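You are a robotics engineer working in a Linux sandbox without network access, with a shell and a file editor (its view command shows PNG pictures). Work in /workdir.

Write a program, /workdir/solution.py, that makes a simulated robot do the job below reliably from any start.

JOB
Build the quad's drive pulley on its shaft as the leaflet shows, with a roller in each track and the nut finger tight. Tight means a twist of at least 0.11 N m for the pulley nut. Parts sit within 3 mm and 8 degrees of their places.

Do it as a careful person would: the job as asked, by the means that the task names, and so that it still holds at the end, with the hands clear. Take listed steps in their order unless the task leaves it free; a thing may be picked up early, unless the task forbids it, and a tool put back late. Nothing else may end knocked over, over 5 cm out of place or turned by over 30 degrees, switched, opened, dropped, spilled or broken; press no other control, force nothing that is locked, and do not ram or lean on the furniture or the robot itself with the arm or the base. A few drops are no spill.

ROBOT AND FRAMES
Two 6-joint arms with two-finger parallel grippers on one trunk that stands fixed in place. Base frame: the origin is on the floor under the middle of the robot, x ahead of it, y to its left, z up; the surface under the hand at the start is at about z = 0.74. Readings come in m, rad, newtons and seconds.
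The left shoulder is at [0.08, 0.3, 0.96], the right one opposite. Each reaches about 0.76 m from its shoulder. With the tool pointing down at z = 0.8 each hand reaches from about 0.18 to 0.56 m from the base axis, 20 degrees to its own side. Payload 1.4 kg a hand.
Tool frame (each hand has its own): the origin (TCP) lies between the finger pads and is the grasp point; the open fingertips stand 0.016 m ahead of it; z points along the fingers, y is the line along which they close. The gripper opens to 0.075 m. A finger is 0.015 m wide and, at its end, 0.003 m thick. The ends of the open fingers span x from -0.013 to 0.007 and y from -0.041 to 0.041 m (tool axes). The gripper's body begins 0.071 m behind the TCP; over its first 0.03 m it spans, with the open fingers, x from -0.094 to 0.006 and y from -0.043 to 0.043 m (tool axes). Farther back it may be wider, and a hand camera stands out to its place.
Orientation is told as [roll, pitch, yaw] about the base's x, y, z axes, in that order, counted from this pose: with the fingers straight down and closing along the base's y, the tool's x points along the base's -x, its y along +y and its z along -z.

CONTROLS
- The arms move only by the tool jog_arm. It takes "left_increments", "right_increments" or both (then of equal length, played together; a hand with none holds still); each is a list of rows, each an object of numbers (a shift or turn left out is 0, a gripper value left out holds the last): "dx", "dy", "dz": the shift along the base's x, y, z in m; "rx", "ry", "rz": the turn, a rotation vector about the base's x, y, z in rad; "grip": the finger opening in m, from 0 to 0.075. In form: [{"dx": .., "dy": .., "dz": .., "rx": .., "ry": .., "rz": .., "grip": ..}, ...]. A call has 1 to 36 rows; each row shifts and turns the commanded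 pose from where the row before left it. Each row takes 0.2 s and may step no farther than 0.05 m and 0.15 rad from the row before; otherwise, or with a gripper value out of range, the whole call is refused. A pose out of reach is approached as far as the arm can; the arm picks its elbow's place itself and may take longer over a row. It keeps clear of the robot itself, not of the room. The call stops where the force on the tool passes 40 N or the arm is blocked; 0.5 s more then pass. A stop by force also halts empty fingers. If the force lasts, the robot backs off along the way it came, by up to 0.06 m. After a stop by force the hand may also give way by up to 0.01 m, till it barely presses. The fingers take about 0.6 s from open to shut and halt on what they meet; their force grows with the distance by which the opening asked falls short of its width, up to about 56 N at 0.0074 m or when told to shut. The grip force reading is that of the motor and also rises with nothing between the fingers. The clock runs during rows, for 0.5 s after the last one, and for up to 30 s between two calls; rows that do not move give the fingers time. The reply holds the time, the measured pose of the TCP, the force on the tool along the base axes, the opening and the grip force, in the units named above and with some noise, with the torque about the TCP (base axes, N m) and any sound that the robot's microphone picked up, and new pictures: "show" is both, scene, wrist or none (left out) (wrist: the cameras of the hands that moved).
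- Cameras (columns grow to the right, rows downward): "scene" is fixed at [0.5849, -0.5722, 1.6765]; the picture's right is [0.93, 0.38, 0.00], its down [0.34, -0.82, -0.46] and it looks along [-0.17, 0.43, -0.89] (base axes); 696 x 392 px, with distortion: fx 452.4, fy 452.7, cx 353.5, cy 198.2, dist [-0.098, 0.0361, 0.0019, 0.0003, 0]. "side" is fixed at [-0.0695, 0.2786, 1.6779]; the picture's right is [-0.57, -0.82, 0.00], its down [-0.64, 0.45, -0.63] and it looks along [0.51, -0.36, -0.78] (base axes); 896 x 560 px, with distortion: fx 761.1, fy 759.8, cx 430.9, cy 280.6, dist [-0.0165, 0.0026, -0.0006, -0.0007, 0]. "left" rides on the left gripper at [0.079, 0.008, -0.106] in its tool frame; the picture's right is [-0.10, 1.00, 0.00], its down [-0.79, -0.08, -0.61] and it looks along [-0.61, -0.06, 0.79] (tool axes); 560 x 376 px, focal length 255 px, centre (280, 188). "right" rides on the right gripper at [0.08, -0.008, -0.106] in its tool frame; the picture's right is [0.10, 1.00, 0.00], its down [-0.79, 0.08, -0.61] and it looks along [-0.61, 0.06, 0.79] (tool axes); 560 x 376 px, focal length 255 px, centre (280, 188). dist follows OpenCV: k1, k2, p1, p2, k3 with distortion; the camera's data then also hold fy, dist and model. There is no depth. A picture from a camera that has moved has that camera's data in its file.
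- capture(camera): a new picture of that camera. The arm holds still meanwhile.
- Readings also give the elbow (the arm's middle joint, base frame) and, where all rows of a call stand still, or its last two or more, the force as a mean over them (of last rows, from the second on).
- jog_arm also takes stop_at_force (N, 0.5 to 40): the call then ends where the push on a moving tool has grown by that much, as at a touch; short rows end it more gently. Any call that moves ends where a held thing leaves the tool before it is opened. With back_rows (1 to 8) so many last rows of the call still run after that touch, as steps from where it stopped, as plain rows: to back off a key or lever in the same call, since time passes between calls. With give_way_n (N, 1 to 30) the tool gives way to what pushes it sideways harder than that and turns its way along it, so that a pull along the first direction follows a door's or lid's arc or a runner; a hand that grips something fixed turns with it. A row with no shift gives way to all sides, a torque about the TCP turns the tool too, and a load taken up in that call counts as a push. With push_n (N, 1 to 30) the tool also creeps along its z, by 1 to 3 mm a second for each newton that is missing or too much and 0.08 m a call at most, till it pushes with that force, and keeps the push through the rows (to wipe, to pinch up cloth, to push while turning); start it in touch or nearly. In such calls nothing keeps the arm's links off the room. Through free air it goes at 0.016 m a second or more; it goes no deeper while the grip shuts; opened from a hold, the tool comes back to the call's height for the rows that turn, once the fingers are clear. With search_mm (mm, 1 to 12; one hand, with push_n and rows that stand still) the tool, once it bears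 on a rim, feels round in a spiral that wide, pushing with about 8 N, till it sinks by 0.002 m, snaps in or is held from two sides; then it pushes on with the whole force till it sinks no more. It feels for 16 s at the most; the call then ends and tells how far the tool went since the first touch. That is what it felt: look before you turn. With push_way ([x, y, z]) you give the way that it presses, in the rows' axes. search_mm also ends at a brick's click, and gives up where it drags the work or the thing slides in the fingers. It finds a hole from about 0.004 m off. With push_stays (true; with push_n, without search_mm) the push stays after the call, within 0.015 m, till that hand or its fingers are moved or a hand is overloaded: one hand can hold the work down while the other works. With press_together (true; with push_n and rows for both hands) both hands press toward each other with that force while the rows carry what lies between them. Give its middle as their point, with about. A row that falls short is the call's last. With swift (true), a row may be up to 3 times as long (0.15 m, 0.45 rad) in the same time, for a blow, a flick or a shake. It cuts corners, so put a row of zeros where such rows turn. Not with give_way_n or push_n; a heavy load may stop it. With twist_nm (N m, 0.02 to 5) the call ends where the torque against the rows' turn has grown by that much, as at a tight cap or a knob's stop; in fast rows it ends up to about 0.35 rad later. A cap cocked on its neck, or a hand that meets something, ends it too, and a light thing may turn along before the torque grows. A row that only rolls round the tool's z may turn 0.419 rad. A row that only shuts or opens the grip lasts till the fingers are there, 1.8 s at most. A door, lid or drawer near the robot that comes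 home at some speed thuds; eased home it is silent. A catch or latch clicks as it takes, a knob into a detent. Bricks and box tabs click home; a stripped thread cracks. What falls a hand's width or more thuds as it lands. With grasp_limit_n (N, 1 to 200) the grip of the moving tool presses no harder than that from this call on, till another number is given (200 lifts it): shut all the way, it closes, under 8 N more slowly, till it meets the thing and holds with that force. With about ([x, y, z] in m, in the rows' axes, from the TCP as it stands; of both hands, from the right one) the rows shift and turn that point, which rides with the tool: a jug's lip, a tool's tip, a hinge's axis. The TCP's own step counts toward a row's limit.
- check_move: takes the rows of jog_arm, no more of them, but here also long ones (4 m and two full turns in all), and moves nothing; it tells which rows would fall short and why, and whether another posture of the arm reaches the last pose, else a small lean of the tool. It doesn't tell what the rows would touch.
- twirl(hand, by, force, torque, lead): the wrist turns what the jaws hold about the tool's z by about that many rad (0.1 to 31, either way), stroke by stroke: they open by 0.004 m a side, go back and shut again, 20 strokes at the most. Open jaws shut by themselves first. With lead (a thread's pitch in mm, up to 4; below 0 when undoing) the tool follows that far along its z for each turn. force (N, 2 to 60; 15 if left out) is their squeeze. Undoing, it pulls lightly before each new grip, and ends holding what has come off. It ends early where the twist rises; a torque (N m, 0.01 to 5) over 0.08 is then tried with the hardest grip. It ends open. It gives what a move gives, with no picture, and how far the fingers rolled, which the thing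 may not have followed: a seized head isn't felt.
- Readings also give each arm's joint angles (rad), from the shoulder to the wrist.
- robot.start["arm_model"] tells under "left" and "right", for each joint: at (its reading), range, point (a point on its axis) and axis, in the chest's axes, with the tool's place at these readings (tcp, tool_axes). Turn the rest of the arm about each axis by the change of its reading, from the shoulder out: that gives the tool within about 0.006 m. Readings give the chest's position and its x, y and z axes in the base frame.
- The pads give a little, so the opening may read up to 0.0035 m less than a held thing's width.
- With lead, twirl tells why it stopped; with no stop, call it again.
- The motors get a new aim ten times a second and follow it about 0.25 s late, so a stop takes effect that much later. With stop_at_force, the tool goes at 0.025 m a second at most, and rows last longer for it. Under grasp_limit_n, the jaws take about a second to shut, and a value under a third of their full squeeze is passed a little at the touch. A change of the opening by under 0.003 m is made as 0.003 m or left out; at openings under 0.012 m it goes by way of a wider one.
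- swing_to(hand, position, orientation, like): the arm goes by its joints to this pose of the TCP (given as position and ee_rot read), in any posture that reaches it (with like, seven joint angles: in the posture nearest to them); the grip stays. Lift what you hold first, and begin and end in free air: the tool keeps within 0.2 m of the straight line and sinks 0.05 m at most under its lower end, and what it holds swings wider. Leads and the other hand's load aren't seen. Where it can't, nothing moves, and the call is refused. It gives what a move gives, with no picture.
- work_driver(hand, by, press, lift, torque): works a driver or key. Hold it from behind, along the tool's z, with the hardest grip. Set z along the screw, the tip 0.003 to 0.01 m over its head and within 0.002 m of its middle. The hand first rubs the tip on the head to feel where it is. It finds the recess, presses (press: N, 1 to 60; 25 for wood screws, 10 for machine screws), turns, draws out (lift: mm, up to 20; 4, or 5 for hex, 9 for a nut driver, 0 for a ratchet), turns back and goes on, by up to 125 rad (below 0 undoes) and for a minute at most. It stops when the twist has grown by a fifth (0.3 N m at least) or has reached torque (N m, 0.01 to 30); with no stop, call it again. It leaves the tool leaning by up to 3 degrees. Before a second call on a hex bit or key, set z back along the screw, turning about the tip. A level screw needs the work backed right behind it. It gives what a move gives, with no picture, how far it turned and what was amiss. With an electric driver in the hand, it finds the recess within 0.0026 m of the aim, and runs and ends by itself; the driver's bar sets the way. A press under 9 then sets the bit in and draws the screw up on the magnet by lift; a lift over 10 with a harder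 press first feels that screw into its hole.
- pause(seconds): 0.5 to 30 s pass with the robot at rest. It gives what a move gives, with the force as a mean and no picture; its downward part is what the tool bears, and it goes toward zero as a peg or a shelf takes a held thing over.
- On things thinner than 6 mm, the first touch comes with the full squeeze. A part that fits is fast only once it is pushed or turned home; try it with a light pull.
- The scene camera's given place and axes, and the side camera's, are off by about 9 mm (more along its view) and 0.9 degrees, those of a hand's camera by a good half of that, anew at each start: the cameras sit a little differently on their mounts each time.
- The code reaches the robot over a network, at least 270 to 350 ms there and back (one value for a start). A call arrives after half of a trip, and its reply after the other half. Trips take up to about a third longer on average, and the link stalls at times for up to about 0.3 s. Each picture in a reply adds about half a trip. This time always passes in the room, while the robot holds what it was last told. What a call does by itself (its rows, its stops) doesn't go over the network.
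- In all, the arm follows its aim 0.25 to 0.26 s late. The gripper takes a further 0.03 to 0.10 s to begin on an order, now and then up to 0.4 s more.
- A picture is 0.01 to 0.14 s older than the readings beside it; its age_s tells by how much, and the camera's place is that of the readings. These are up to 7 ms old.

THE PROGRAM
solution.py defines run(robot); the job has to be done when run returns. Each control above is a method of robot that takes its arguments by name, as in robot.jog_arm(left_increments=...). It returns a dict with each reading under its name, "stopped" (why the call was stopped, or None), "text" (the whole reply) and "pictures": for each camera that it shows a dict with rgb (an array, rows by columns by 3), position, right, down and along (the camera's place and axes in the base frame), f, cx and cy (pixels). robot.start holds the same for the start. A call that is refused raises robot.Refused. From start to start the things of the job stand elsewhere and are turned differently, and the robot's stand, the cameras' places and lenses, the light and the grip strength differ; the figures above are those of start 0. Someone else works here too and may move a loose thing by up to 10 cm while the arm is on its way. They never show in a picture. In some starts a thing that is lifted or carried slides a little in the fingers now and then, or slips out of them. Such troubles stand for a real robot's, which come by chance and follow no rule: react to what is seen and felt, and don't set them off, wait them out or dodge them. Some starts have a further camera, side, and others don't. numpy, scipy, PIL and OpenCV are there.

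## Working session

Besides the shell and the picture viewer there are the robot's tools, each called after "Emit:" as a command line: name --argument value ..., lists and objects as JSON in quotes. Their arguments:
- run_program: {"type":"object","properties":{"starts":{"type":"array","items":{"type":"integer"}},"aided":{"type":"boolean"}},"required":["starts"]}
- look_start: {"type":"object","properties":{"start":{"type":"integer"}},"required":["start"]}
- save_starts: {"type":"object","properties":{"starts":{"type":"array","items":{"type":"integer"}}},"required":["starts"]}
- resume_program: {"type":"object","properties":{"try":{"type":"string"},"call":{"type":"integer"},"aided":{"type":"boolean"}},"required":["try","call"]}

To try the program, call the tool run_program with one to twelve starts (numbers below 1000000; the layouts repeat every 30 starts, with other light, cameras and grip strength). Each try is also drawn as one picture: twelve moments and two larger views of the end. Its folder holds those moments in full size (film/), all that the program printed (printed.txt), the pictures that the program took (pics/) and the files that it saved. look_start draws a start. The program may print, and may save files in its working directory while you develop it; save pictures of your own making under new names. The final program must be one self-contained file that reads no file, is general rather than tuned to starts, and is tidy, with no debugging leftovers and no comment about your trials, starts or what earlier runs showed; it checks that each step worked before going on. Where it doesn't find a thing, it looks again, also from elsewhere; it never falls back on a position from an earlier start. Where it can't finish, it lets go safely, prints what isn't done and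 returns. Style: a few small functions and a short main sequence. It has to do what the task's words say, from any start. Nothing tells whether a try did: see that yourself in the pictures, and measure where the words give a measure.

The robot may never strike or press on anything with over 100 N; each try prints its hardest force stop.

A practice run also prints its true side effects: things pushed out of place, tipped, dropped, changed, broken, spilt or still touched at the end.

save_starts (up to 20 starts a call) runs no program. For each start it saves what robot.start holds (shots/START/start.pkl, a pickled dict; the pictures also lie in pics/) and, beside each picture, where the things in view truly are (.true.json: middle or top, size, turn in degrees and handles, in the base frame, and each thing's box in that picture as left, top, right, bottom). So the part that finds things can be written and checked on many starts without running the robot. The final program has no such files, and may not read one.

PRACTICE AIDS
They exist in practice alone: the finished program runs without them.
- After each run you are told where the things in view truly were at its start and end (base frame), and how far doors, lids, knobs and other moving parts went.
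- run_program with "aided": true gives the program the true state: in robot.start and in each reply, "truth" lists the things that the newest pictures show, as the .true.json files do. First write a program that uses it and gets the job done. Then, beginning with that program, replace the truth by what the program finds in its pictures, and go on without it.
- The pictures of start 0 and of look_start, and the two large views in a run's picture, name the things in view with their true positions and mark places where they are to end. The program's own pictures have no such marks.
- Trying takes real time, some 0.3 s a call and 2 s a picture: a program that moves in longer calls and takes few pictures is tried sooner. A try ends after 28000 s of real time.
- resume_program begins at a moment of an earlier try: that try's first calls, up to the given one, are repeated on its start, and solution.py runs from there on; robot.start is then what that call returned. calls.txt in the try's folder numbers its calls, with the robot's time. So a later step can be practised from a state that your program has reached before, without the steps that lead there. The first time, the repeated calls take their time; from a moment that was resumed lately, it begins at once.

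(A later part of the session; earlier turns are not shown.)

```bash
cd /workdir && cat src/a_geom.py src/d_filter.py src/e_view.py
```

```text
"""Builds the drive pulley on its shaft.

Outline models of the parts are fitted to the hand cameras' pictures. One filter holds the parts'
places together with the arms' reading errors, so that every look also calibrates the arms.
The hand that carries a part sees both the part and the shaft, and lets it down by feel.
"""
import contextlib
import functools
import itertools
import math

import cv2
import numpy as np
from scipy.spatial.transform import Rotation

MM, DEG = 0.001, math.pi / 180
TABLE, TRAVEL, OPEN, BODY, BODY_TOP = 0.74, 0.90, 0.075, 0.18, 0.88
SEEN, UNSEEN, EDGE_NOISE, EDGE_BIAS = 0.14, 0.25, 0.8, 0.3
UP = np.array([0.0, 0.0, 1.0])
DOWN = np.diag([-1.0, 1.0, -1.0])
GRID = np.array([(x, y, 0) for x in np.arange(.18, .82, .003) for y in np.arange(-.58, .55, .003)])
inv, norm = np.linalg.inv, np.linalg.norm


class Trouble(Exception):
    """A step did not work."""


class Slipped(Trouble):
    """A part has left the fingers."""


# ---------------------------------------------------------------- geometry

def rot(vector):
    return cv2.Rodrigues(np.array(vector, float))[0]


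def rot_vector(R):
    return Rotation.from_matrix(R).as_rotvec()


def pose(p=(0, 0, 0), R=None):
    T = np.eye(4)
    T[:3, 3] = p
    if R is not None:
        T[:3, :3] = R
    return T


def upright(x, y, z, yaw=0.0):
    return pose((x, y, z), rot(UP * yaw))


def apply(T, points):
    return points @ T[:3, :3].T + T[:3, 3]


def shifted(T, by):
    return pose(T[:3, 3] + by, T[:3, :3])


def nudged(T, step):
    return pose(T[:3, 3] + step[:3], rot(step[3:]) @ T[:3, :3])


def step_between(A, B):
    return np.r_[B[:3, 3] - A[:3, 3], rot_vector(B[:3, :3] @ A[:3, :3].T)]


def turned(T, centre, vector):
    return pose(centre, rot(vector)) @ pose(-np.asarray(centre)) @ T


def wrap(angle, period=2 * math.pi):
    return (angle + period / 2) % period - period / 2


def bearing(v):
    return math.atan2(v[1], v[0])


def along(angle):
    return np.array([math.cos(angle), math.sin(angle), 0.0])


def lean(T):
    return math.acos(min(1.0, max(-1.0, T[2, 2])))


def aim(heading, tilt):
    """Tool axes: the jaws close level, the fingers lean out along the heading by the tilt."""
    return rot(UP * heading) @ rot([0, -tilt, 0]) @ DOWN




# ---------------------------------------------------------------- the filter

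def adjoint(T):
    R = T[:3, :3]
    return np.block([[R, np.cross(T[:3, 3], R.T).T], [0 * R, R]])


def doubt(mm, degrees):
    return np.r_[np.ones(3) * mm * MM, np.ones(3) * degrees * DEG]


class Belief:
    """The joint uncertainty of all frames: six entries each, a shift and a turn in the frame's own axes."""

    def __init__(self):
        self.frames, self.P = [], np.zeros((0, 0))

    def add(self, frame):
        self.frames.append(frame)
        self.P = np.pad(self.P, (0, 6))
        return slice(len(self.P) - 6, len(self.P))

    def loosen(self, frame, sigma, keep=1.0, about=(0, 0, 0)):
        root = adjoint(pose(about)) * sigma
        self.P[frame.slots] *= keep
        self.P[:, frame.slots] *= keep
        self.P[frame.slots, frame.slots] += root @ root.T

    def refine(self, rounds):
        """An iterated update. Each round gives weighted rows and misses, taken at the estimate so far."""
        total = np.zeros(len(self.P))
        for rows, misses in rounds:
            information = rows.T @ rows
            after = np.linalg.solve(np.eye(len(total)) + self.P @ information, self.P)
            step = after @ (rows.T @ misses + information @ total) - total
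            total += step
            for frame in self.frames:
                frame.correct(step[frame.slots])
        self.P = (after + after.T) / 2


class Frame:
    """A pose on a parent frame, or in the room."""

    def __init__(self, belief, shape=None):
        self.belief, self.shape, self.slots = belief, shape, belief.add(self)
        self.parent, self.local = None, np.eye(4)

    @property
    def T(self):
        return self.parent.T @ self.local if self.parent else self.local

    @property
    def place(self):
        return self.T[:3, 3].copy()

    @property
    def yaw(self):
        return math.atan2(-self.T[0, 1], self.T[1, 1])

    def put(self, T, sigma, parent=None):
        self.hang(T, parent)
        self.belief.loosen(self, sigma, keep=0)
        return self

    def hang(self, T, parent=None):
        """Gives the frame another pose and parent, and keeps the uncertainty that it has."""
        change = np.eye(len(self.belief.P))
        change[self.slots] = adjoint(inv(T)) @ (self.twists() - (parent.twists() if parent else 0))
        self.belief.P = change @ self.belief.P @ change.T
        self.parent, self.local = parent, inv(parent.T) @ T if parent else T

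    def twists(self):
        """How the filter's entries move this frame."""
        J = self.parent.twists() if self.parent else np.zeros((6, len(self.belief.P)))
        J[:, self.slots] = adjoint(self.T)
        return J

    def correct(self, step):
        self.local = self.local @ pose(step[:3], rot(step[3:]))


SLOP = doubt(.9, .15)
LEAST_BEND = 28 * DEG  # An elbow that is stretched further is hard to steer.


class Chain(Frame):
    """An arm's six joints. Its entries in the filter are the errors of their readings."""
    USED = [0, 1, 3, 4, 5, 6]

    def __init__(self, belief, start, side):
        super().__init__(belief)
        model, chest = start['arm_model'][side], pose(start['chest position'], np.transpose(start['chest axes']))
        self.zero, self.limits, points, axes = (np.array(model[k])[self.USED] for k in ('at', 'range', 'point', 'axis'))
        self.points, self.axes = apply(chest, points), axes @ chest[:3, :3].T / norm(axes, axis=1)[:, None]
        self.tool = chest @ pose(model['tcp'], Rotation.from_matrix(np.transpose(model['tool_axes'])).as_matrix())
        self.limits += .04, -.04
        self.limits[2, 0] = LEAST_BEND
        self.errors = np.zeros(6)
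        self.set(self.zero)
        belief.loosen(self, np.full(6, 3.5 * DEG))
        tip_shift = (adjoint(inv(self.T)) @ self.twists())[:3]
        belief.refine([(tip_shift / (4 * MM), np.zeros(3))])

    def forward(self, angles):
        """The tool's pose, and a point on each joint's axis with its direction."""
        T, points, axes = np.eye(4), [], []
        for point, axis, angle in zip(self.points, self.axes, angles - self.zero):
            points.append(apply(T, point))
            axes.append(T[:3, :3] @ axis)
            T = turned(T, points[-1], axes[-1] * angle)
        return T @ self.tool, np.array(points), np.array(axes)

    def toward(self, goal, angles, blocked=np.zeros(6)):
        """How far the tool is from a goal, and a step of the joints toward it. Blocked gives the signs ruled out."""
        T, points, axes = self.forward(angles)
        miss = step_between(T, goal) * [1, 1, 1, .2, .2, .2]
        J = np.c_[np.cross(axes, T[:3, 3] - points), .2 * axes].T
        for _ in range(2):
            step = np.linalg.solve(J.T @ J + 2e-5 * np.eye(6), J.T @ miss)
            J = J * (step * blocked <= 0)
        return norm(miss), step * min(1, .4 / (abs(step).max() + 1e-9))

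    def solve(self, goal, angles, slack=1e-4):
        """Joint readings for a true pose of the tool, or None where it is out of reach by more than the slack."""
        low, high = self.limits.T
        for _ in range(30):
            angles = np.clip(angles, low, high)
            miss, step = self.toward(goal, angles + self.errors, 1 * (angles == high) - (angles == low))
            if norm(step) < 5e-5:
                break
            angles = angles + step
        return angles if miss < slack else None

    def read(self, reply, side):
        """Takes the joint angles, made finer by the reading of the tool's pose."""
        angles = np.array(reply[side + '_joint angles'])[self.USED]
        T = pose(reply[side + '_position'], Rotation.from_euler('xyz', reply[side + '_ee_rot']).as_matrix() @ DOWN)
        for _ in range(2):
            angles = angles + self.toward(T, angles)[1]
        self.set(angles)

    def set(self, angles):
        self.angles = angles
        self.local, points, axes = self.forward(angles + self.errors)
        self.screws = np.c_[np.cross(points, axes), axes].T

    def twists(self):
        J = np.zeros((6, len(self.belief.P)))
        J[:, self.slots] = self.screws
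        return J

    def correct(self, step):
        self.errors = self.errors + step
        self.set(self.angles)


# ---------------------------------------------------------------- pictures

def sample(image, uv):
    flat = uv.reshape(-1, uv.shape[-2], 2).astype(np.float32)
    return cv2.remap(image, flat[..., 0], flat[..., 1], cv2.INTER_LINEAR).reshape(uv.shape[:-1] + image.shape[2:])


class Outline:
    """The edge samples of a shape that a view shows, with their places and normals in the picture."""

    def __init__(self, view, shape, T, others=(), masked=True, most=1000):
        eye = view.camera.place
        axes = T @ shape.laid
        edges = shape.edges(apply(inv(axes), eye))
        points = apply(axes, edges[:, :3])
        seen = ~shape.hides(T, points, eye)
        self.total = seen.sum()
        if masked:
            seen &= sample(view.free, view.project(points)) > 0
        for other in others if seen.any() else ():
            seen &= ~other.shape.hides(other.T, points, eye)
        keep = np.flatnonzero(seen)
        if len(keep) > most:
            keep = keep[np.linspace(0, len(keep) - 1, most).astype(int)]
        self.count, self.points, self.looks = len(keep), points[keep], edges[keep, 9:]
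        self.uv, self.shifts = view.project(self.points), view.shifts(self.points)
        tangent, inward = (np.einsum('nij,nj->ni', self.shifts[..., :3], edges[keep, k:k + 3] @ axes[:3, :3].T) for k in (3, 6))
        normals = tangent[:, ::-1] * (-1, 1) / (norm(tangent, axis=1)[:, None] + 1e-9)
        self.normals = normals * np.where((normals * inward).sum(1) < 0, -1, 1)[:, None]


class View:
    """A hand camera's picture, as lightness, coolness and greenness beside those of the table."""

    def __init__(self, picture, arm):
        self.camera, self.focal = arm.camera, picture['f']
        self.centre = np.array([picture['cx'], picture['cy']]) - .5
        colours = cv2.GaussianBlur(picture['rgb'].astype(np.float32), (0, 0), .6)
        if arm.table_colour is None:
            uv = self.project(GRID[(abs(GRID[:, :2] - (.44, 0)) < (.16, .4)).all(1)] + UP * TABLE)
            arm.table_colour = np.median(sample(colours, uv[(abs(uv - self.centre * (1, .4)) < self.centre * (1, .4)).all(1)][::3]), 0)
        mix = np.float32([[1 / 3, -1, -.5], [1 / 3, 0, 1], [1 / 3, 1, -.5]])
        self.features = colours / arm.table_colour @ mix
        self.tints = np.log((cv2.GaussianBlur(colours, (0, 0), .6) + 4) / (arm.table_colour + 4)) @ mix
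        free = np.ones(colours.shape[:2], np.uint8)
        for corners in gripper_outlines(arm.gap) if arm.fingers_known else ():
            cv2.fillPoly(free, [np.rint(self.project(apply(arm.hand.T, corners))).astype(np.int32)], 0)
        self.free = cv2.erode(free, np.ones((7, 7)), borderValue=0)
        slopes = np.stack([cv2.Sobel(self.features, -1, 1, 0), cv2.Sobel(self.features, -1, 0, 1)]) / 8
        steep = np.sqrt((slopes ** 2).sum((0, 3))) + 1e-6
        sharp = np.clip(2 * (steep / cv2.GaussianBlur(steep, (0, 0), 3) - 1), 0, 1)
        slopes *= (self.free * sharp / np.hypot(steep, .04))[..., None]
        self.slopes = {blur: [cv2.GaussianBlur(s, (0, 0), blur) for s in slopes] for blur in (2.5, 1.5, .7)}

    def project(self, points):
        local = apply(inv(self.camera.T), points)
        return self.focal * local[..., :2] / np.maximum(local[..., 2:], .01) + self.centre

    def shifts(self, points):
        """How points move in the picture under a twist about the room's origin."""
        local, R = apply(inv(self.camera.T), points), self.camera.T[:3, :3]
        depth = np.maximum(local[:, 2, None, None], .01)
        slide = self.focal / depth * (R.T[:2] - local[:, :2, None] / depth * R.T[2])
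        return np.concatenate([slide, np.cross(points[:, None], slide)], axis=2)

    def score(self, outline, uv, blur):
        """How well the picture's edges bear out an outline that is laid at these pixels."""
        looks = outline.looks / (norm(outline.looks, axis=1)[:, None] + 1e-9)
        across = sum(sample(self.slopes[blur][k], uv) * outline.normals[:, k:k + 1].astype(np.float32) for k in (0, 1))
        agree, unsigned = np.einsum('...nc,nc->...', across, looks), ~outline.looks.any(1)
        return (agree + (norm(across[..., unsigned, :], axis=-1) - .05).sum(-1)) / outline.count

    def edge_misses(self, outline, width):
        """The distance to the nearest fitting edge across each sample, and a weight for it."""
        steps = np.arange(-width - 1, width + 1.01, .5)
        profile = sample(self.features, outline.uv[:, None] + steps[:, None] * outline.normals[:, None])
        slope, steps = profile[:, 2:] - profile[:, :-2], steps[2:-2]
        strength = np.where(outline.looks.any(1)[:, None], (slope * outline.looks[:, None]).sum(2), norm(slope, axis=2))
        before, here, after = strength[:, :-2], strength[:, 1:-1], strength[:, 2:]
        peaks = (here >= before) & (here >= after) & (here > .025)
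        merit = peaks * np.sqrt(np.clip(here, 0, .3)) * np.exp(-1.5 * (steps / width) ** 2)
        best = np.arange(outline.count), merit.argmax(1)
        a, b, c = before[best], here[best], after[best]
        misses = steps[best[1]] + np.clip(.25 * (a - c) / np.minimum(a - 2 * b + c, -1e-6), -.25, .25)
        return misses, np.clip(b / .08, 0, 1) * peaks[best] / (1 + (4 * misses / width) ** 2)

    def relative(self, body):
        return body.twists() - self.camera.twists()

    def snap(self, body, others):
        """Tries poses of a body within its uncertainty and takes the best as a rough measurement."""
        outline = Outline(self, body.shape, body.T, others, masked=False, most=110)
        if outline.count < 10 or sample(self.free, outline.uv).mean() < .3:
            return False
        J, belief = self.relative(body), body.belief
        values, vectors = np.linalg.eigh(J @ belief.P @ J.T)
        root = vectors * np.sqrt(np.maximum(values, 0))
        _, reach, turn = np.linalg.svd((outline.shifts @ root).reshape(-1, 6) / math.sqrt(outline.count), False)
        modes, best = outline.shifts @ root @ turn.T, np.zeros((1, 6))
        random = np.random.default_rng(0)
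        for blur, spread in ((2.5, 99), (2.5, 4), (1.5, 2), (1.5, 1), (.7, .5)):
            count = int(np.clip(200 * reach[0], 400, 6000)) if spread == 99 else 600
            tries = random.normal(size=(count, 6)) * np.minimum(1.3, spread / (reach + 1e-9))
            tries = np.vstack([best, tries + best[random.integers(len(best), size=count)]])
            scores = self.score(outline, outline.uv + np.einsum('nij,kj->kni', modes, tries), blur)
            order = np.argsort(.002 * (tries ** 2).sum(1) - scores)
            best = tries[order[:6]]
        uv = outline.uv + modes @ best[0]
        if scores[order[0]] < SEEN * max(.4, sample(self.free, uv).mean()):
            return False
        weight = 1.5 / math.sqrt(outline.count)
        belief.refine([(weight * (outline.shifts @ J).reshape(2 * outline.count, -1), weight * (uv - outline.uv).ravel())])
        return True

    def measure(self, body, others, width):
        """Weighted rows and misses of a body's edges, allowing for an outline that is a little fat or thin."""
        outline = Outline(self, body.shape, body.T, others)
        if not outline.count:
            return np.zeros((0, len(body.belief.P) + 1))
        misses, weights = self.edge_misses(outline, width)
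        across = np.einsum('ni,nij->nj', outline.normals, outline.shifts)
        weights = np.sqrt(weights)[:, None] / EDGE_NOISE
        table, fat = weights * np.c_[across @ self.relative(body), misses], weights * EDGE_BIAS
        total = 1 + (fat ** 2).sum()
        return table - fat @ (fat.T @ table) / (total + math.sqrt(total))

    def fit(self, bodies, others=()):
        """Refines the filter on those of the bodies that the picture shows, and returns them."""
        blockers = {body: [other for other in others if other is not body] for body in bodies}
        plainest = sorted(bodies, key=lambda body: -Outline(self, body.shape, body.T, blockers[body]).count)
        seen = [body for body in plainest if self.snap(body, blockers[body])]
        if seen:
            tables = (np.vstack([self.measure(body, blockers[body], width) for body in seen]) for width in (4, 3, 3, 2, 2, 2))
            seen[0].belief.refine((table[:, :-1], table[:, -1]) for table in tables)
        return seen

    def rate(self, shape, T, others=(), blur=.7):
        outline = Outline(self, shape, T, others)
        return self.score(outline, outline.uv, blur) if outline.count > .2 * outline.total else 0.0

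    def best_posture(self, shape, poses, others):
        """The pose that fits best when each may slide by some pixels, and its score. Level ones are favoured."""
        slides = np.array(list(itertools.product(np.arange(-9, 9.1, .75), repeat=2)))[:, None]
        outlines = (Outline(self, shape, T, others) for T in poses)
        scores = [self.score(outline, outline.uv + slides, .7).max() if outline.count > 10 else 0 for outline in outlines]
        return poses[np.argmax([score * max(T[2, 2], .89) for score, T in zip(scores, poses)])], max(scores)

    def likeness(self, paint):
        mean, spread = np.float32(paint)
        return np.where(self.free, np.exp(-.5 * (((self.tints - mean) / spread) ** 2).sum(2)), np.float32(UNSEEN))

    def scan(self, patches, places):
        """How well the colours round each of the places fit a part's patches."""
        score = np.ones(len(places))
        shown = np.flatnonzero((abs(self.project(places) - self.centre) < self.centre).all(1))
        for paint, points in patches if len(shown) else ():
            uv = np.clip(self.project(places[shown, None] + points), 0, 2 * self.centre)
            likeness = self.likeness(paint)
            score[shown] *= np.concatenate([sample(likeness, uv[k:k + 30000]) for k in range(0, len(uv), 30000)]).mean(1)
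        return np.isin(np.arange(len(places)), shown) * score ** (1 / len(patches))
```

```bash
cd /workdir && cat src/b_shape.py src/c_models.py; cat dev/debug.py; cat dev/sm dev/lc dev/off.py; cat tmp/bn.py
```

```text
# ---------------------------------------------------------------- outline models (mm)

# How a material differs from what lies beside it: in lightness, coolness and greenness.
ANY, LIGHT, DARK, GREY = (0, 0, 0), (1, 0, 0), (-1, 0, 0), (.7, 1, 0)
COOL, BRASS, GREEN, SOOT, SLATE = (0, 1.3, 0), (0, -1.3, 0), (0, 0, 3), (-.7, .5, -1), (-.8, 1, 0)


def ring(r, z, count, look, inward=(-1, 0)):
    """Edge samples as rows of: point, direction, the side on which the material lies, its look."""
    a = (np.arange(count) + .5) * 2 * math.pi / count
    out = np.c_[np.cos(a), np.sin(a), 0 * a]
    return np.c_[r * out + z * UP, np.cross(UP, out), inward[0] * out + inward[1] * UP, np.tile(look, (count, 1))]


def line(a, b, count, look, inward=(0, 0, 1)):
    span = np.subtract(b, a)
    points = a + np.outer((np.arange(count) + .5) / count, span)
    return np.c_[points, np.tile(np.r_[span / norm(span), inward, look], (count, 1))]


def spun(edges, degrees):
    rows = np.vstack(edges)
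    return np.vstack([np.c_[(rows[:, :9].reshape(-1, 3) @ rot(UP * a * DEG).T).reshape(-1, 9), rows[:, 9:]]
                      for a in degrees])


def mirrored(edges):
    rows = np.vstack(edges)
    return np.vstack([rows, rows * ([1, -1, 1] * 3 + [1, 1, 1])])


class Shape:
    """Fixed edges, the flanks of cones and of a slab, and a round hull that hides what is behind it."""

    def __init__(self, edges, hull=(), cones=(), slab=None, laid=np.eye(4)):
        self.fixed, self.cones, self.slab, self.laid = np.vstack(edges), cones, slab, laid
        self.hull = np.reshape(hull, (-1, 2)) * MM

    def edges(self, eye):
        rows, eye = [self.fixed], eye / MM
        for (r0, z0, r1, z1, look), side in itertools.product(self.cones, (-1, 1)):
            touch = (r0 + (r1 - r0) * (eye[2] - z0) / (z1 - z0)) / (norm(eye[:2]) + 1e-9)
            if abs(touch) < .9:
                out = along(bearing(eye) + side * math.acos(touch))
                count = int(np.clip(math.hypot(r1 - r0, z1 - z0) / 2, 4, 16))
                rows.append(line(r0 * out + z0 * UP, r1 * out + z1 * UP, count, look, -out))
        for k, side in itertools.product((0, 1) if self.slab else (), (-1, 1)):
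            out, half = side * np.eye(3)[k], .96 * self.slab[1 - k] * np.eye(3)[1 - k]
            middle = out * self.slab[k] + UP * self.slab[2] * (eye @ out < self.slab[k])
            rows.append(line(middle - half, middle + half, 28, GREEN, -out))
        rows = np.vstack(rows)
        rows[:, :3] *= MM
        return rows

    def hides(self, T, points, eye):
        points, eye = (apply(inv(T @ self.laid), p) for p in (points, eye))
        ray = (eye - points) / norm(eye - points, axis=1)[:, None]
        hidden = np.zeros(len(points), bool)
        for (r0, z0), (r1, z1) in zip(self.hull[:-1], self.hull[1:]):
            if z0 == z1:
                t = (z0 - points[:, 2]) / (ray[:, 2] + 1e-12)
                r = norm(points[:, :2] + t[:, None] * ray[:, :2], axis=1)
                hidden |= (t > 1.5 * MM) & (r > min(r0, r1)) & (r < max(r0, r1))
                continue
            slope = (r1 - r0) / (z1 - z0)
            r, dr = r0 + slope * (points[:, 2] - z0), slope * ray[:, 2]
            a = (ray[:, :2] ** 2).sum(1) - dr * dr + 1e-12
            b = (points[:, :2] * ray[:, :2]).sum(1) - r * dr
            root = b * b - a * ((points[:, :2] ** 2).sum(1) - r * r)
            for side in (-1, 1):
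                t = (side * np.sqrt(abs(root)) - b) / a
                z = points[:, 2] + t * ray[:, 2]
                hidden |= (root > 0) & (t > 1.5 * MM) & (z > min(z0, z1)) & (z < max(z0, z1))
        return hidden


def shaft_shape():
    hull = [(15, 6), (15, 21), (7, 21), (7, 100.5), (5.8, 100.5), (5.8, 120.2), (0, 120.2)]
    return Shape([ring(15, 6, 20, SOOT), ring(15, 21, 20, ANY), ring(5.6, 120.2, 10, ANY)], hull,
                 [(15, 6, 15, 21, SOOT), (7, 21, 7, 100, ANY)], (61.7, 75.6, 6))


def finned_shape():
    return Shape([ring(55, 8.8, 72, GREY), ring(14.6, 20.7, 28, BRASS), ring(14.4, 29.7, 28, BRASS),
                  ring(7.3, 30, 20, LIGHT, (1, 0))],
                 [(15, 0), (55, 7), (55, 8.8), (14.6, 20.7), (14.6, 30), (7.3, 30)], [(14.6, 21, 14.6, 30, BRASS)])


def sleeve_shape(r, flank, top):
    return Shape([ring(r - .2, 0.5, 20, flank), ring(r - .1, 39, 32, top), ring(7.4, 39.4, 24, LIGHT, (1, 0))],
                 [(r, 0), (r, 39.4), (7.3, 39.4)], [(r, 1, r, 39, flank)])


def sliding_shape():
    walls = [line((17, 7.6, 22.7), (38, 7.6, 22.7), 6, LIGHT, (0, 1, 0)),
             line((17, 10, 22.7), (38, 10, 22.7), 6, LIGHT, (0, -1, 0))]
    rib = [line((39.2, 1.8, 38), (45.9, 1.8, 38), 5, LIGHT, (0, -1, 0)),
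           line((39.2, 0, 38), (39.2, 1.8, 38), 1, LIGHT, (1, 0, 0))]
    rings = [ring(55, 12.9, 48, GREY), ring(49, 38, 64, GREY), ring(45.9, 38, 64, LIGHT, (1, 0)),
             ring(16.55, 36.1, 28, LIGHT), ring(14, 36.1, 28, BRASS)]
    hull = [(15, 0), (55, 11), (55, 12.9), (49, 13.3), (49, 38), (45.9, 38), (45.9, 26.3), (30, 13.8),
            (16.55, 13.8), (16.55, 36.1), (12.3, 36.1)]
    return Shape(rings + [spun([mirrored(walls)], range(30, 360, 60)), spun([mirrored(rib)], (0, 120, 240))], hull)


def ramp_shape():
    slide = [line((35.3, 0, 8.7), (35.3, 9.5, 8.7), 3, SOOT, (1, 0, 0)),
             line((35.3, 9.55, 8.7), (43.5, 9.55, 8.7), 4, SOOT, (0, -1, 0)),
             line((38.3, 2.5, 8.7), (43.5, 2.5, 8.7), 3, ANY),
             line((43.5, 9.55, 0), (43.5, 9.55, 8.5), 4, SOOT, (0, -1, 0)),
             line((43.5, 2.5, 0), (43.5, 2.5, 8.5), 4, ANY)]
    rim = np.vstack([ring(44, 0, 72, BRASS, (-1, 1)), ring(44, 3.1, 72, BRASS)])
    rim = rim[abs(wrap(np.arctan2(rim[:, 1], rim[:, 0]), 120 * DEG)) > 14 * DEG]
    rings = [rim, ring(12.9, 25, 28, ANY), ring(7.25, 25, 20, ANY)]
    return Shape(rings + [spun([mirrored(slide)], (0, 120, 240))], [(44, 0), (44, 3.1), (12.9, 16.9), (12.9, 25), (7.25, 25)],
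                 [(36, 6.65, 12.9, 16.9, BRASS), (12.9, 17, 12.9, 25, BRASS)])


def roller_shape():
    return Shape([ring(8.6, -6.9, 16, COOL, (-1, 3)), ring(8.6, 6.9, 16, COOL, (-1, -3))],
                 [(0, -7), (8.6, -7), (8.6, 7), (0, 7)], [(9, -6, 9, 6, COOL)], laid=pose(9 * MM * UP, rot([90 * DEG, 0, 0])))


def washer_shape():
    return Shape([ring(13.9, 0.7, 32, SOOT), ring(13.9, 3.4, 32, ANY), ring(6.5, 3.4, 16, ANY)],
                 [(13.8, 0), (13.8, 3.4), (6.5, 3.4)])


def nut_shape(flat, foot, top):
    corner = flat * math.tan(30 * DEG)
    face = [line((flat, -corner, 0), (flat, corner, 0), 5, foot), line((flat, corner, 0), (flat, corner, 10), 4, ANY),
            line((flat, -corner, 10), (flat, corner, 10), 5, top, (-1, 0, 0))]
    return Shape([ring(6, 10, 20, LIGHT, (1, 0)), spun(face, range(30, 360, 60))], [(flat, 0), (flat, 10), (6, 10)])


def fingers_shape(gap):
    edges = np.vstack([line((-5.85, 0, 12.3), (-16.5, 0, .8), 5, DARK, (0, 1, 0)),
                       line((-16.5, 0, .8), (-49.9, 2.3, -36), 14, DARK, (0, 1, 0)),
                       line((6.4, 2.75, 14), (6.5, 7.3, -12), 10, DARK, (0, -1, 0)),
                       line((6.55, 10.45, -20), (6.55, 19.65, -42), 10, DARK, (0, -1, 0)),
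                       line((6.4, .3, 14), (6.4, 2.5, 14), 3, DARK, (-1, 0, -1))])
    edges[:, 1] += gap / MM / 2
    return Shape([mirrored([edges])])


def gripper_outlines(gap):
    """Corners of the two fingers and of the gripper's body, in the tool's axes."""
    finger = np.array([(6.4, 0, 15), (6.4, 3, 15), (6.5, 8, -13), (6.5, 27, -56), (6.5, 27, -70), (-75, 0, -70),
                       (-50, 0, -36), (-16.5, 0, 1), (-6, 0, 12.5)]) * MM + (0, gap / 2, 0)
    body = np.array([(6.5, 50, -60), (6.5, -50, -60), (0, -50, -130), (0, 50, -130)]) * MM
    return finger, finger * (1, -1, 1), body


# Mean and spread of a surface's tint, as logarithms of its ratio to the table's.
WOOD, BOARD = ((0, 0, 0), (.3, .07, .04)), ((-.05, -.33, .06), (.35, .13, .05))
PAINT, BLUE = ((-.48, .4, .46), (.3, .15, .12)), ((-.2, 1.4, -.1), (.45, .5, .15))
ALLOY, CAST = ((.19, .25, -.02), (.25, .08, .04)), ((-.3, .27, -.02), (.25, .08, .04))
GOLD, BRONZE = ((-.2, -.47, .22), (.4, .16, .08)), ((-.4, -.9, .3), (.45, .3, .12))
BUSH, METAL = ((-1.5, -1, .28), (.45, .45, .18)), ((-.2, .25, -.02), (.45, .08, .04))
STEEL, SHINE = ((-.33, .11, 0), (.3, .08, .03)), ((.05, .24, -.02), (.35, .09, .04))
HOLE, BLACK = ((-1.1, .25, -.03), (.45, .2, .06)), ((-.7, .32, -.04), (.35, .15, .05))


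def patch(paint, r, z, count=10):
    return paint, ring(r, z, count, ANY)[:, :3] * MM


SHAFT_PATCHES = [patch(PAINT, 54, 6, 16), patch(WOOD, 102, 0, 16), patch(HOLE, 11, 15)]
FINNED_PATCHES = [patch(ALLOY, 45, 12), patch(BRONZE, 11, 28), patch(WOOD, 78, 0)]
SLEEVE_PATCHES = [patch(HOLE, 3, 40, 4), patch(SHINE, 10, 40), patch(STEEL, 6, 8, 6), patch(WOOD, 38, 20)]
SLIDING_PATCHES = [patch(CAST, 40, 30), patch(CAST, 25, 30), patch(BUSH, 7, 36), patch(WOOD, 80, 15)]
RAMP_PATCHES = [patch(GOLD, 30, 9), patch(GOLD, 19, 14), patch(WOOD, 60, 0)]
ROLLER_PATCHES = [patch(BLUE, 4, 11, 6)]
WASHER_PATCHES = [patch(BLACK, 10.3, 4), patch(BOARD, 1.5, 4, 3), patch(BOARD, 19, -6)]
NUT_PATCHES = [patch(STEEL, 7.5, 6), patch(BOARD, 17, -6)]
FALLEN_BEDS = {'finned sheave': (.005, FINNED_PATCHES[:-1]), 'sliding sheave': (.005, SLIDING_PATCHES[:-1]),
               'ramp plate': (.005, RAMP_PATCHES[:-1]), 'sleeve': (0, [patch(METAL, 9, 14), patch(WOOD, 29, 12)]),
               'washer': (0, [patch(BLACK, 10.3, 4), patch(WOOD, 20, 0)]),
               'nut': (0, [patch(METAL, 7.5, 10), patch(WOOD, 21, 5)])}


# ======== development only
import sys, traceback, pickle, io
np.set_printoptions(suppress=True,linewidth=200,precision=1,floatmode='fixed')
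LOG=open('log.txt','w',buffering=1); DBG=dict(n=0,cell=None,truth=[],calls=0)
def log(*a): print(*a,file=LOG)
def V(v): return '['+' '.join(f'{x:.1f}' for x in v)+']'
def who():
    f=sys._getframe(2); out=[]
    while f and f.f_code.co_name not in('run','_run'):
        if f.f_code.co_name not in('jog','move','_move','_jog','view','look','_fit','retry','_view','fit','fetch','_fitp','_read','insist','attempt'): out.append(f.f_code.co_name)
        f=f.f_back
    return '/'.join(out[:2][::-1])
_rd=Arm.read
def _read(self,r): _rd(self,r); DBG['calls']+=DBG['cell'] is not None
Arm.read=_read
_j=Arm.jog
def _jog(self,steps=(),*a,**k):
    r=_j(self,steps,*a,**k); c=DBG['cell']; step=np.sum(steps,0) if len(steps) else np.zeros(6); DBG['reply']=r
    if r.get('pictures'): DBG['rgb']=r['pictures'][self.side]['rgb']; DBG['truth']=r.get('truth') or []
    if c and r.get('pictures'):
        K=DBG.setdefault('K',[(t['name'],np.array(t['centre'])) for t in self.robot.start.get('truth') or []])
        for t in DBG['truth']:
            p=np.array(t['centre']); old=[q for n,q in K if n==t['name']]
            if p[2]<.772 and not any(q.parent in[a.hand for a in c.arms] for q in c.parts) and not any(norm(p-q)<.004 for q in old):
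                K.append((t['name'],p))
                if old and (len(old)>=6 or 'roller' not in t['name']): log('MOVED',t['name'],V(p*1000),'tilt',t['tilt'],'from',V(min(old,key=lambda q:norm(p-q))*1000))
    if 'show' in k and not step.any(): return r
    lag=step_between(self.aimed,self.chain.forward(self.chain.angles)[0])/doubt(1,1); held=[p for p in c.parts if p.parent is self.hand] if c else []
    extra=''.join(f' {p.name[:4]}{V((p.place-c.shaft.place)*1000)} {lean(p.T)/DEG:.1f}' for p in held)
    snd=[l for l in r['text'].split('\n') if any(w in l.lower() for w in('sound','thud','click','crack','heard','felt','search'))]
    log(f"{DBG['calls']} {r['time']:.0f}s {self.side[0]} {who()} d{V(step[:3]*1000)}{f'rz{step[5]/DEG:.0f}' if abs(step[5])>.05 else ''} lag{V(lag)} Fz{self.force[2]:.0f} Tz{r[self.side+'_ft_torque'][2]:.2f} g{self.gap*1000:.1f}/{r[self.side+'_gripper_force']:.0f}{extra}",r['stopped'] or '',*snd)
    return r
Arm.jog=_jog
_f=View.fit
def _fit(self,bodies,others=(),**k):
    seen=_f(self,bodies,others,**k); DBG['n']+=1; rgb=DBG['rgb']; sc=2; c=DBG['cell']
    im=cv2.resize(np.ascontiguousarray(rgb[:290,:,::-1]),None,fx=sc,fy=sc,interpolation=cv2.INTER_CUBIC); out=[]
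    for b in bodies:
        oth=[x for x in others if x is not b]; o=Outline(self,b.shape,b.T,oth); name=getattr(b,'name','fingers')
        for p in o.uv: cv2.circle(im,tuple((((p+.5)*sc-.5)*16).astype(int)),13,(0,0,255) if b in seen else(255,0,255),-1,cv2.LINE_AA,4)
        if b in c.stack and b not in seen and b is not bodies[-1]: continue
        s=f"{name[:3]}{'' if b in seen else '(NO)'} {self.rate(b.shape,b.T,oth):.2f}"
        if name!='fingers' and (b is bodies[-1] or b is c.sliding and c.ramp not in c.stack or b is c.shaft):
            if b is not c.shaft and (b not in c.stack or b is bodies[-1]): s+=f' {V((b.place-(c.shaft.place if b.parent else 0))*1000)} l{lean(b.T)/DEG:.1f}'
            if b.period: s+=f' y{b.yaw/DEG:.1f}'
            mid=apply(b.T,UP*b.height/2); t=[t for t in DBG['truth'] if name in t['name']]
            if b is c.shaft: s+=V(b.place[:2]*1000)
            elif t: t=min(t,key=lambda t:norm(mid-t['centre'])); s+=f" err{V((mid-t['centre'])*1000)} t{t['tilt']}"+(f" y{t['yaw']}" if b.period else '')
        out.append(s)
    if 'take' in who() or 'watch' in who() or 'behold' in who() or 'inspect' in who(): pickle.dump(dict(who=who(),png=cv2.imencode('.png',rgb)[1],cam=self.camera.T,f=self.focal,c=self.centre,free=np.packbits(self.free),table=[a.table_colour for a in c.arms if a.camera is self.camera][0],name=bodies[-1].name,T=bodies[-1].T,all=[(b.name,b.T) for b in others],truth=DBG['truth']),open(f"d{DBG['n']:03d}.pkl",'wb'))
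    cv2.putText(im,f"{DBG['n']} {who()}",(sc*150,sc*12),0,.6,(0,255,255),2); cv2.imwrite(f"v{DBG['n']:03d}.jpg",im,[1,88])
    log(f"  v{DBG['n']} c{DBG['calls']} {who()}:",' | '.join(out)); return seen
View.fit=_fit
_ci=Cell.__init__
def _init(self,robot): _ci(self,robot); DBG['cell']=self
Cell.__init__=_init
_pl=Cell.plan
def _plan(self,part,*a,**k):
    r=_pl(self,part,*a,**k); log('PLAN',part.name,V(part.place*1000),*([r[0].side,V(np.array([r[1],r[2],wrap(r[3].yaw-part.skew(r[2]))])/DEG)] if r else ['none'])); return r
Cell.plan=_plan
_ti=Trouble.__init__
def _tinit(self,*a): Exception.__init__(self,*a); log('TROUBLE',*a,who())
Trouble.__init__=_tinit
class _P(pickle.Pickler):
    def persistent_id(s,o):
        if o is DBG['cell'].arms[0].robot: return 'robot'
        if isinstance(o,type) and globals().get(o.__name__) is o: return o.__name__
def save(tag):
    with open(f"cell_{DBG['calls']}.pkl",'wb') as f: _P(f).dump(DBG['cell'])
    log('SAVED',tag,DBG['calls'])
def restore(robot,path):
    class U(pickle.Unpickler):
        def persistent_load(s,p): return robot if p=='robot' else globals()[p]
    DBG['cell']=U(open('/workdir/runs/'+path,'rb')).load(); DBG['calls']=int(path.split('_')[-1][:-4]); c=DBG['cell']
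    for p in c.parts:
        n=p.name.split()[0]; p.afar,p.close,p.lifted={'sleeve':[sleeve_shape(12,COOL,GREY)]+2*[sleeve_shape(11.85,ANY,ANY)],'nut':2*[nut_shape(9.5,COOL,GREY)]+[nut_shape(9.25,SLATE,SLATE)]}.get(n) or 3*[globals()[n+'_shape']()]
        p.shape=p.lifted if p.parent else p.afar; p.faceted=n in("nut","roller"); p.patches=globals()[n.upper()+'_PATCHES']
    for a in c.arms: a.fingers.shape=None
    return c
_ft=fit
def _fitp(cell,part,*a): save(part.name); return _ft(cell,part,*a)
fit=_fitp
_r=run
def run(robot):
    try: _r(robot); save('end')
    except Exception: log(traceback.format_exc()); print(traceback.format_exc().split('\n')[-2])
#!/usr/bin/env python
# summary of runs: attempts per part, troubles, moved things
import sys,glob,re
for d in sorted(glob.glob('/workdir/runs/'+sys.argv[1]),key=lambda d:(d.split('/')[-1][:3],int(re.findall(r'start(\d+)',d)[0]))):
    L=open(d+'/log.txt').read().split('\n'); out=[]; ev=[]
    for l in L:
        if l.startswith('SAVED') : out.append([l.split()[1][:3],1,0,0])
        elif re.match(r'\d+ \d+s . \S*insert d',l): out[-1][1]+=1
        elif 'wriggle d' in l: out[-1][2]+=1
        if re.match(r'\d+ .*(limit at|thud|crack|blocked)',l): ev.append(l[:40]+'..'+l[l.find('stopped') if 'stopped' in l else -80:][:90])
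        if l.startswith(('TROUBLE','MOVED')) or 'Error' in l: ev.append(f'[{out[-1][0] if out else ""}] '+l[:110])
    print(d.split('_')[-1],' '.join(f"{n}{a if a>1 else ''}{'w%d'%w if w else ''}" for n,a,w,_ in out),*['\n     '+e for e in ev[:7]])
#!/bin/bash
# lc RUN from to(lines) : compact log
f=$(ls -d /workdir/runs/$1 2>/dev/null || ls -d /workdir/runs/$1*)/log.txt
sed -n "/$2/,\$p" $f | grep -v '^    \|Traceback\|^  File' | sed -E 's/_r\///; s/insert\///; s/^([0-9]+) [0-9]+s /\1 /; s/lag\[([^ ]*) ([^ ]*) ([^ ]*) [^]]*\]/L[\1 \2 \3]/; s/ (fin|sle) -?[0-9.]+ \|//g; s/ Tz-?0.0[0-9]//; s/-0\.0\b/0/g; s/\b0\.0\b/0/g' | sed -n "${3:-1,60}p" | cut -c1-200
"""offline: load source + a saved cell"""
import sys,glob,pickle,types,time
exec(''.join(open(f).read() for f in sorted(glob.glob('/workdir/src/*.py'))))
sys.path.insert(0,'/workdir/dev'); import sheet
np.set_printoptions(suppress=True,precision=1,linewidth=200)
def cellof(path):
    class U(pickle.Unpickler):
        def persistent_load(s,p): return None if p=='robot' else globals()[p]
    c=U(open('/workdir/runs/'+path,'rb')).load()
    for p in c.parts:
        n=p.name.split()[0]; p.afar,p.close,p.lifted={'sleeve':[sleeve_shape(12,COOL,GREY)]+2*[sleeve_shape(11.85,ANY,ANY)],'nut':2*[nut_shape(9.5,COOL,GREY)]+[nut_shape(9.25,SLATE,SLATE)]}.get(n) or 3*[globals()[n+'_shape']()]
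        p.shape=p.lifted if p.parent else p.afar; p.faceted=n in("nut","roller"); p.patches=globals()[n.upper()+'_PATCHES']
    return c
def viewof(d,cam=doubt(.3,.05)):
    B=Belief(); rgb=cv2.imdecode(d['png'],1); arm=types.SimpleNamespace(camera=Frame(B).put(d['cam'],cam),table_colour=d['table'],fingers_known=False)
    free=np.unpackbits(d['free'])[:376*560].reshape(376,560); er=cv2.erode; cv2.erode=lambda *a,**k: free
    v=View(dict(f=d['f'],cx=d['c'][0]+.5,cy=d['c'][1]+.5,rgb=rgb),arm); cv2.erode=er; return v,B,rgb
exec(open('/workdir/dev/off.py').read())
import os
c=cellof('046_start89/'+sorted([f for f in os.listdir('/workdir/runs/046_start89') if f.startswith('cell_')],key=lambda f:int(f[5:-4]))[-2])
c.use=lambda a:a
def take(cell,arm,part,tilt,heading): global got; got=(arm,tilt,heading)
def free_hands(cell,part): pass
rng=np.random.default_rng(0); res={}
for part in (c.rollers[-1],c.sleeve):
  T0,par=part.T,part.parent; n=[0,0,0,0]
  for k in range(60):
    p=(rng.uniform(.28,.76),rng.uniform(-.5,.45)); yaw=rng.uniform(-1.5,1.5)
    if k==0: p,yaw=(.701,.078),173*DEG
    if norm(np.array(p)-c.shaft.place[:2])<.09: continue
    T=upright(*p,TABLE,yaw)
    if part is c.sleeve: T=upright(*p,TABLE,c.nearest_arm(T[:3,3]).azimuth(T[:3,3])+yaw)@pose((.02,0,.012),rot([0,-90*DEG,0]))
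    part.lay(T,doubt(1,1)); seats=c.seats(part)
    if c.plan(part,[seats[0].varied(a) for a in range(0,360,20)]): n[0]+=1; continue
    try: bring_near(c,part)
    except Trouble: n[3]+=1; print('none',part.name,np.round(p,2),round(yaw/DEG)); continue
    arm,tilt,heading=got; H=part.grasp(heading,tilt); new=part.taken_at@inv(H)@part.T; part.lay(new,doubt(1,1))
    ok=bool(c.plan(part,[seats[0].varied(a) for a in range(0,360,20)])); n[1 if ok else 2]+=1
    if k==0 or not ok: print(part.name,np.round(p,2),arm.side,round(tilt/DEG),round(heading/DEG),new[:3,3]*1000,round(part.yaw/DEG),round(lean(new)/DEG),ok)
  print(part.name,'direct/moved/moved-but-stuck/none',n); part.known=False
```

```bash
cd /workdir && dev/lc 047_start76 'SAVED fin' 1,60
```

```text
SAVED finned sheave 18
19 l inspect/travel d[-97.1 -23.4 -55.1]rz-15 L[2.6 3.4 3.2] Fz0 g75.0/0 
20 l inspect/travel d[-3.5 -3.4 -40.6] L[-1.4 -0.3 -0.4] Fz2 g75.0/0 
  v11 c21 build/inspect: sha 0.26[506.3 -9.5] | fin 0.64 [382.4 200.4 740.2] l0.2 err[12.4 -5.6 0.2] t0
PLAN finned sheave [382.4 200.4 740.2] left [30.0 -17.1 -31.3]
22 l take/travel d[0.5 -0.1 40.5] L[-0.5 0.8 -4.3] Fz-1 g75.0/0 
23 l take/travel d[25.8 -10.0 -1.1] L[-0.3 -1.5 2.1] Fz1 g75.0/0 
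24 l take/travel d[-0.5 1.8 -83.3] L[0 -0.3 -0.2] Fz2 g51.0/0 
MOVED finned sheave [422.0 285.0 755.0] tilt 0 from [370.0 206.0 755.0]
  v12 c25 build/take: sha 0.34[506.2 -9.9] | fin(NO) -0.01 [381.6 200.5 740.1] l0.3 err[-40.5 -84.5 0.1] t0
TROUBLE the finned sheave has been moved build/take
26 l build/free_hands d[0 0 0] L[0.3 -0.4 -0.3] Fz1 g63.0/0 
27 l build/free_hands d[0.3 -0.1 31.0] L[-0.7 -1.1 -2.2] Fz-1 g63.0/0 
28 l inspect/travel d[0.3 -0.1 52.7] L[-0.9 1.4 0.1] Fz-2 g63.0/0 
29 l inspect/travel d[-10.9 1.9 4.3] L[-0.9 0.6 2.5] Fz-2 g63.0/0 
30 l inspect/travel d[0.5 -0.5 -40.2] L[4.5 -0.7 2.5] Fz1 g63.0/0 
  v13 c31 build/inspect: sha 0.32[506.1 -10.3] | fin 0.64 [435.9 278.8 740.1] l0.2 err[13.9 -6.3 0.1] t0
PLAN finned sheave [435.9 278.8 740.1] left [25.0 -3.2 -31.2]
32 l take/travel d[0.3 -0.1 36.2] L[-3.4 0.6 -4.3] Fz-1 g63.0/0 
33 l take/travel d[64.9 74.9 -0.7]rz14 L[-1.8 -1.0 1.5] Fz-0 g63.0/0 
34 l take/travel d[0.9 1.2 -82.5] L[4.2 1.0 2.5] Fz2 g51.0/0 
  v14 c35 build/take: sha 0.36[507.1 -11.4] | fin 0.62 [437.9 277.3 740.5] l0.4 err[15.8 -7.7 0.5] t0
36 l take/travel d[-4.1 -2.9 -29.3] L[-1.0 1.6 -1.4] Fz3 g51.0/0 
  v15 c37 build/take: sha 0.31[507.7 -12.2] | fin 0.61 [438.9 276.6 740.3] l0.4 err[16.8 -8.4 0.3] t0
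38 l take/travel d[1.1 -2.2 -10.5] L[1.4 -0.3 0.5] Fz1 g51.0/0 
  v16 c39 build/take: sha 0.30[507.8 -12.3] | fin 0.59 [439.2 276.6 740.3] l0.5 err[17.1 -8.4 0.3] t0
40 l take/settle d[-1.1 0.3 -3.6] L[-0.3 0 0.3] Fz1 g51.0/0 
41 l build/take d[0 0 0] L[0.1 -0.2 0.1] Fz1 g29.1/56 
42 l take/settle d[0.4 0 25.6] L[-8.8 0.1 -8.5] Fz-3 g29.1/56 finn[-78.3 289.0 16.3] 1.2 
43 l take/settle d[8.7 0 8.4] L[0 -0.3 -0.6] Fz-2 g29.1/56 finn[-68.8 288.2 24.8] 0.2 
  v17 c44 take/watch: sha 0.35[507.8 -12.3] | fin 0.53 [-69.0 288.1 24.9] l0.1 err[16.9 -8.3 -0.1] t0
45 l bring/travel d[1.1 0 125.3] L[2.9 -0.2 0.8] Fz-4 g29.1/56 finn[-65.7 287.0 149.7] 0 
46 l bring/travel d[120.0 -183.3 -8.0]rz-18 L[-1.2 2.3 -2.2] Fz-4 g29.1/56 finn[49.6 92.0 146.1] 0.7 
  v18 c47 line_up/watch: sha 0.51[507.9 -12.3] | fin 0.45 [50.3 88.4 141.2] l1.1 err[15.4 -13.8 5.2] t1
48 l bring/line_up d[-45.5 -86.6 4.7]rz-11 L[-0.3 0.9 10.0] Fz0 g29.1/56 finn[0.2 0.9 156.2] 1.3 
  v19 c49 line_up/watch: fin 0.48 [0.2 1.0 156.0] l1.2 err[15.9 -14.1 10.9] t1
50 l bring/line_up d[0.1 -1.3 -17.4] L[-0.6 -0.1 0.5] Fz-2 g29.1/56 finn[-0.5 0.1 138.6] 0.2 
  v20 c51 line_up/watch: sha 0.17[508.4 -13.9] | fin 0.47 [-3.8 0.8 137.6] l0.4 err[12.7 -15.1 9.6] t1
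52 l lower/line_up d[3.7 -0.5 -6.7] L[1.1 -1.7 2.0] Fz0 g29.1/56 finn[1.4 -1.9 133.4] 0.6 
  v21 c53 line_up/watch: sha 0.16[508.5 -14.1] | fin 0.47 [0.7 -1.9 133.3] l0.4 err[13.0 -15.0 9.2] t1
54 l lower/line_up d[-0.5 1.8 -6.8] L[1.1 -1.1 0.5] Fz-3 g29.1/56 finn[1.2 -1.2 126.8] 0.1 
55 l lower d[-1.2 1.1 -3.5] L[0.6 -0.1 -3.1] Fz-2 g29.1/56 finn[0.7 0 120.2] 0.2 
56 l lower d[-0.1 0 -5.0] L[0.8 0.5 -1.7] Fz0 g29.1/56 finn[0.9 0.6 116.6] 0.2 
57 l lower d[0 0 -5.0] L[0.4 0.5 -0.8] Fz-1 g29.1/56 finn[0.6 0.5 112.5] 0.3 
58 l lower d[-0.1 0.1 -5.0] L[1.3 0.5 0.2] Fz-2 g29.1/56 finn[1.4 0.6 108.5] 0.3 
59 l lower d[-0.4 0.2 -5.0] L[0.3 -1.0 -1.0] Fz-3 g29.4/17 finn[0.2 -0.7 102.4] 0.5 
60 l lower d[0.2 -0.2 -5.0] L[0.7 -0.1 2.9] Fz-2 g29.4/17 finn[0.9 -0.1 101.3] 0.6 
61 l lower d[-1.2 0.7 -5.0] L[2.1 -0.6 2.7] Fz-1 g29.4/18 finn[1.3 0 96.2] 0.8 
62 l lower d[0 0 -5.0] L[1.8 -0.7 3.0] Fz0 g29.4/17 finn[1.1 -0.1 91.6] 1.0 
63 l lower d[-0.2 0.1 -5.0] L[1.9 -0.8 3.5] Fz-1 g29.4/17 finn[1.0 -0.1 87.1] 0.9 
64 l lower d[-0.2 0.1 -5.0] L[2.3 -0.6 4.0] Fz-1 g29.4/17 finn[1.3 0.2 82.6] 0.9 
65 l lower d[-0.2 0.1 -5.0] L[2.6 -0.4 2.5] Fz-1 g29.4/17 finn[1.5 0.5 76.1] 0.9 
66 l lower d[0.3 -0.2 -5.0] L[2.5 0 3.5] Fz1 g29.4/17 finn[1.9 0.6 72.2] 1.1 
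67 l lower d[-0.4 0.2 -5.0] L[3.0 -0.4 2.4] Fz-1 g29.4/17 finn[2.0 0.3 66.1] 1.0 
68 l lower d[0.2 -0.2 -5.0] L[2.6 0 4.0] Fz-0 g29.4/18 finn[1.9 0.4 62.6] 1.2 
69 l lower d[-0.5 0.3 -5.0] L[3.0 -0.5 3.3] Fz-1 g29.4/17 finn[1.9 0.2 57.0] 1.2 
70 l lower d[0.1 -0.1 -5.0] L[2.6 -0.2 3.1] Fz-2 g29.4/17 finn[1.7 0.4 51.8] 1.1 
71 l lower d[0 0 -5.0] L[2.8 -0.4 2.5] Fz-2 g29.4/17 finn[2.0 0.2 46.2] 1.0 
72 l lower d[0.1 -0.1 -5.0] L[2.7 -0.5 3.3] Fz-2 g29.4/17 finn[2.0 0 42.0] 1.2 
73 l lower d[-0.3 0.2 -5.0] L[2.5 -1.5 3.3] Fz-1 g29.4/18 finn[1.6 -1.0 37.0] 1.3 
```

```bash
cd /workdir && cat dev/drop3.py; grep -n 'TROUBLE\|SAVED\|PLAN\|DROP' runs/047_start78/log.txt | head -30
```

```text
_bring=bring; DROPS={}
def bring(cell,arm,part,seat):
    rng=DROPS.setdefault('rng',np.random.default_rng(int(abs(cell.shaft.place[0])*1e7)))
    todo=DROPS.setdefault('todo',[cell.sleeve,cell.rollers[5]]); far=DROPS.setdefault('far',[cell.rollers[1]])
    if part in far:
        far.remove(part); az=-10*DEG*rng.random(); spot=np.r_[arm.base[:2],TABLE+.004]+.63*along(az)
        if cell.vacant(spot,part):
            g=part.grasp(az+rng.uniform(-.2,.2),45*DEG,spot); arm.travel(shifted(g,.03*UP)); arm.settle(g,.003,3,speed=.03)
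            log('TROUBLE-INJECT far',part.name,V(part.place*1000)); arm.jog(rest=6,grip=arm.gap+.006); raise Slipped('test drop')
    if part in todo:
        todo.remove(part); tr=arm.travel; f=rng.uniform(-.3,.6)
        def travel(goal,height=TRAVEL,**k):
            here=arm.hand.T; top=shifted(here,UP*(height-here[2,3]))
            if f<0: arm.move(shifted(here,UP*(height-here[2,3])*(1+2*f)))
            else: arm.move(arm.eased(top)); arm.move(nudged(top,f*step_between(top,goal)),speed=.16)
            log('TROUBLE-INJECT',part.name,round(f,2),V(part.place*1000)); arm.jog(rest=6,grip=arm.gap+.006); raise Slipped('test drop')
        arm.travel=travel
        try: _bring(cell,arm,part,seat)
        finally: del arm.travel
    _bring(cell,arm,part,seat)
_build=build
def build(cell,left):
    del left[-2:]; _build(cell,left)
def tighten(cell): pass
21:SAVED finned sheave 18
25:PLAN finned sheave [359.6 182.5 740.2] left [30.0 -21.4 -29.1]
78:SAVED sleeve 73
83:PLAN sleeve [450.1 296.0 739.9] left [30.0 -0.6 -29.0]
100:TROUBLE-INJECT sleeve 0.47 [463.2 186.3 893.6]
102:TROUBLE test drop bring/travel
115:PLAN sleeve [580.5 257.5 750.7] none
116:TROUBLE the sleeve lies where no hand can take it build/bring_near
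123:PLAN sleeve [601.3 229.2 753.5] none
124:TROUBLE the sleeve lies where no hand can take it build/bring_near
127:PLAN sleeve [606.1 225.0 755.2] none
128:TROUBLE the sleeve lies where no hand can take it build/bring_near
131:PLAN sleeve [606.2 225.9 754.4] none
132:TROUBLE the sleeve lies where no hand can take it build/bring_near
133:TROUBLE the sleeve could not be fitted build/build
137:SAVED end 119
```

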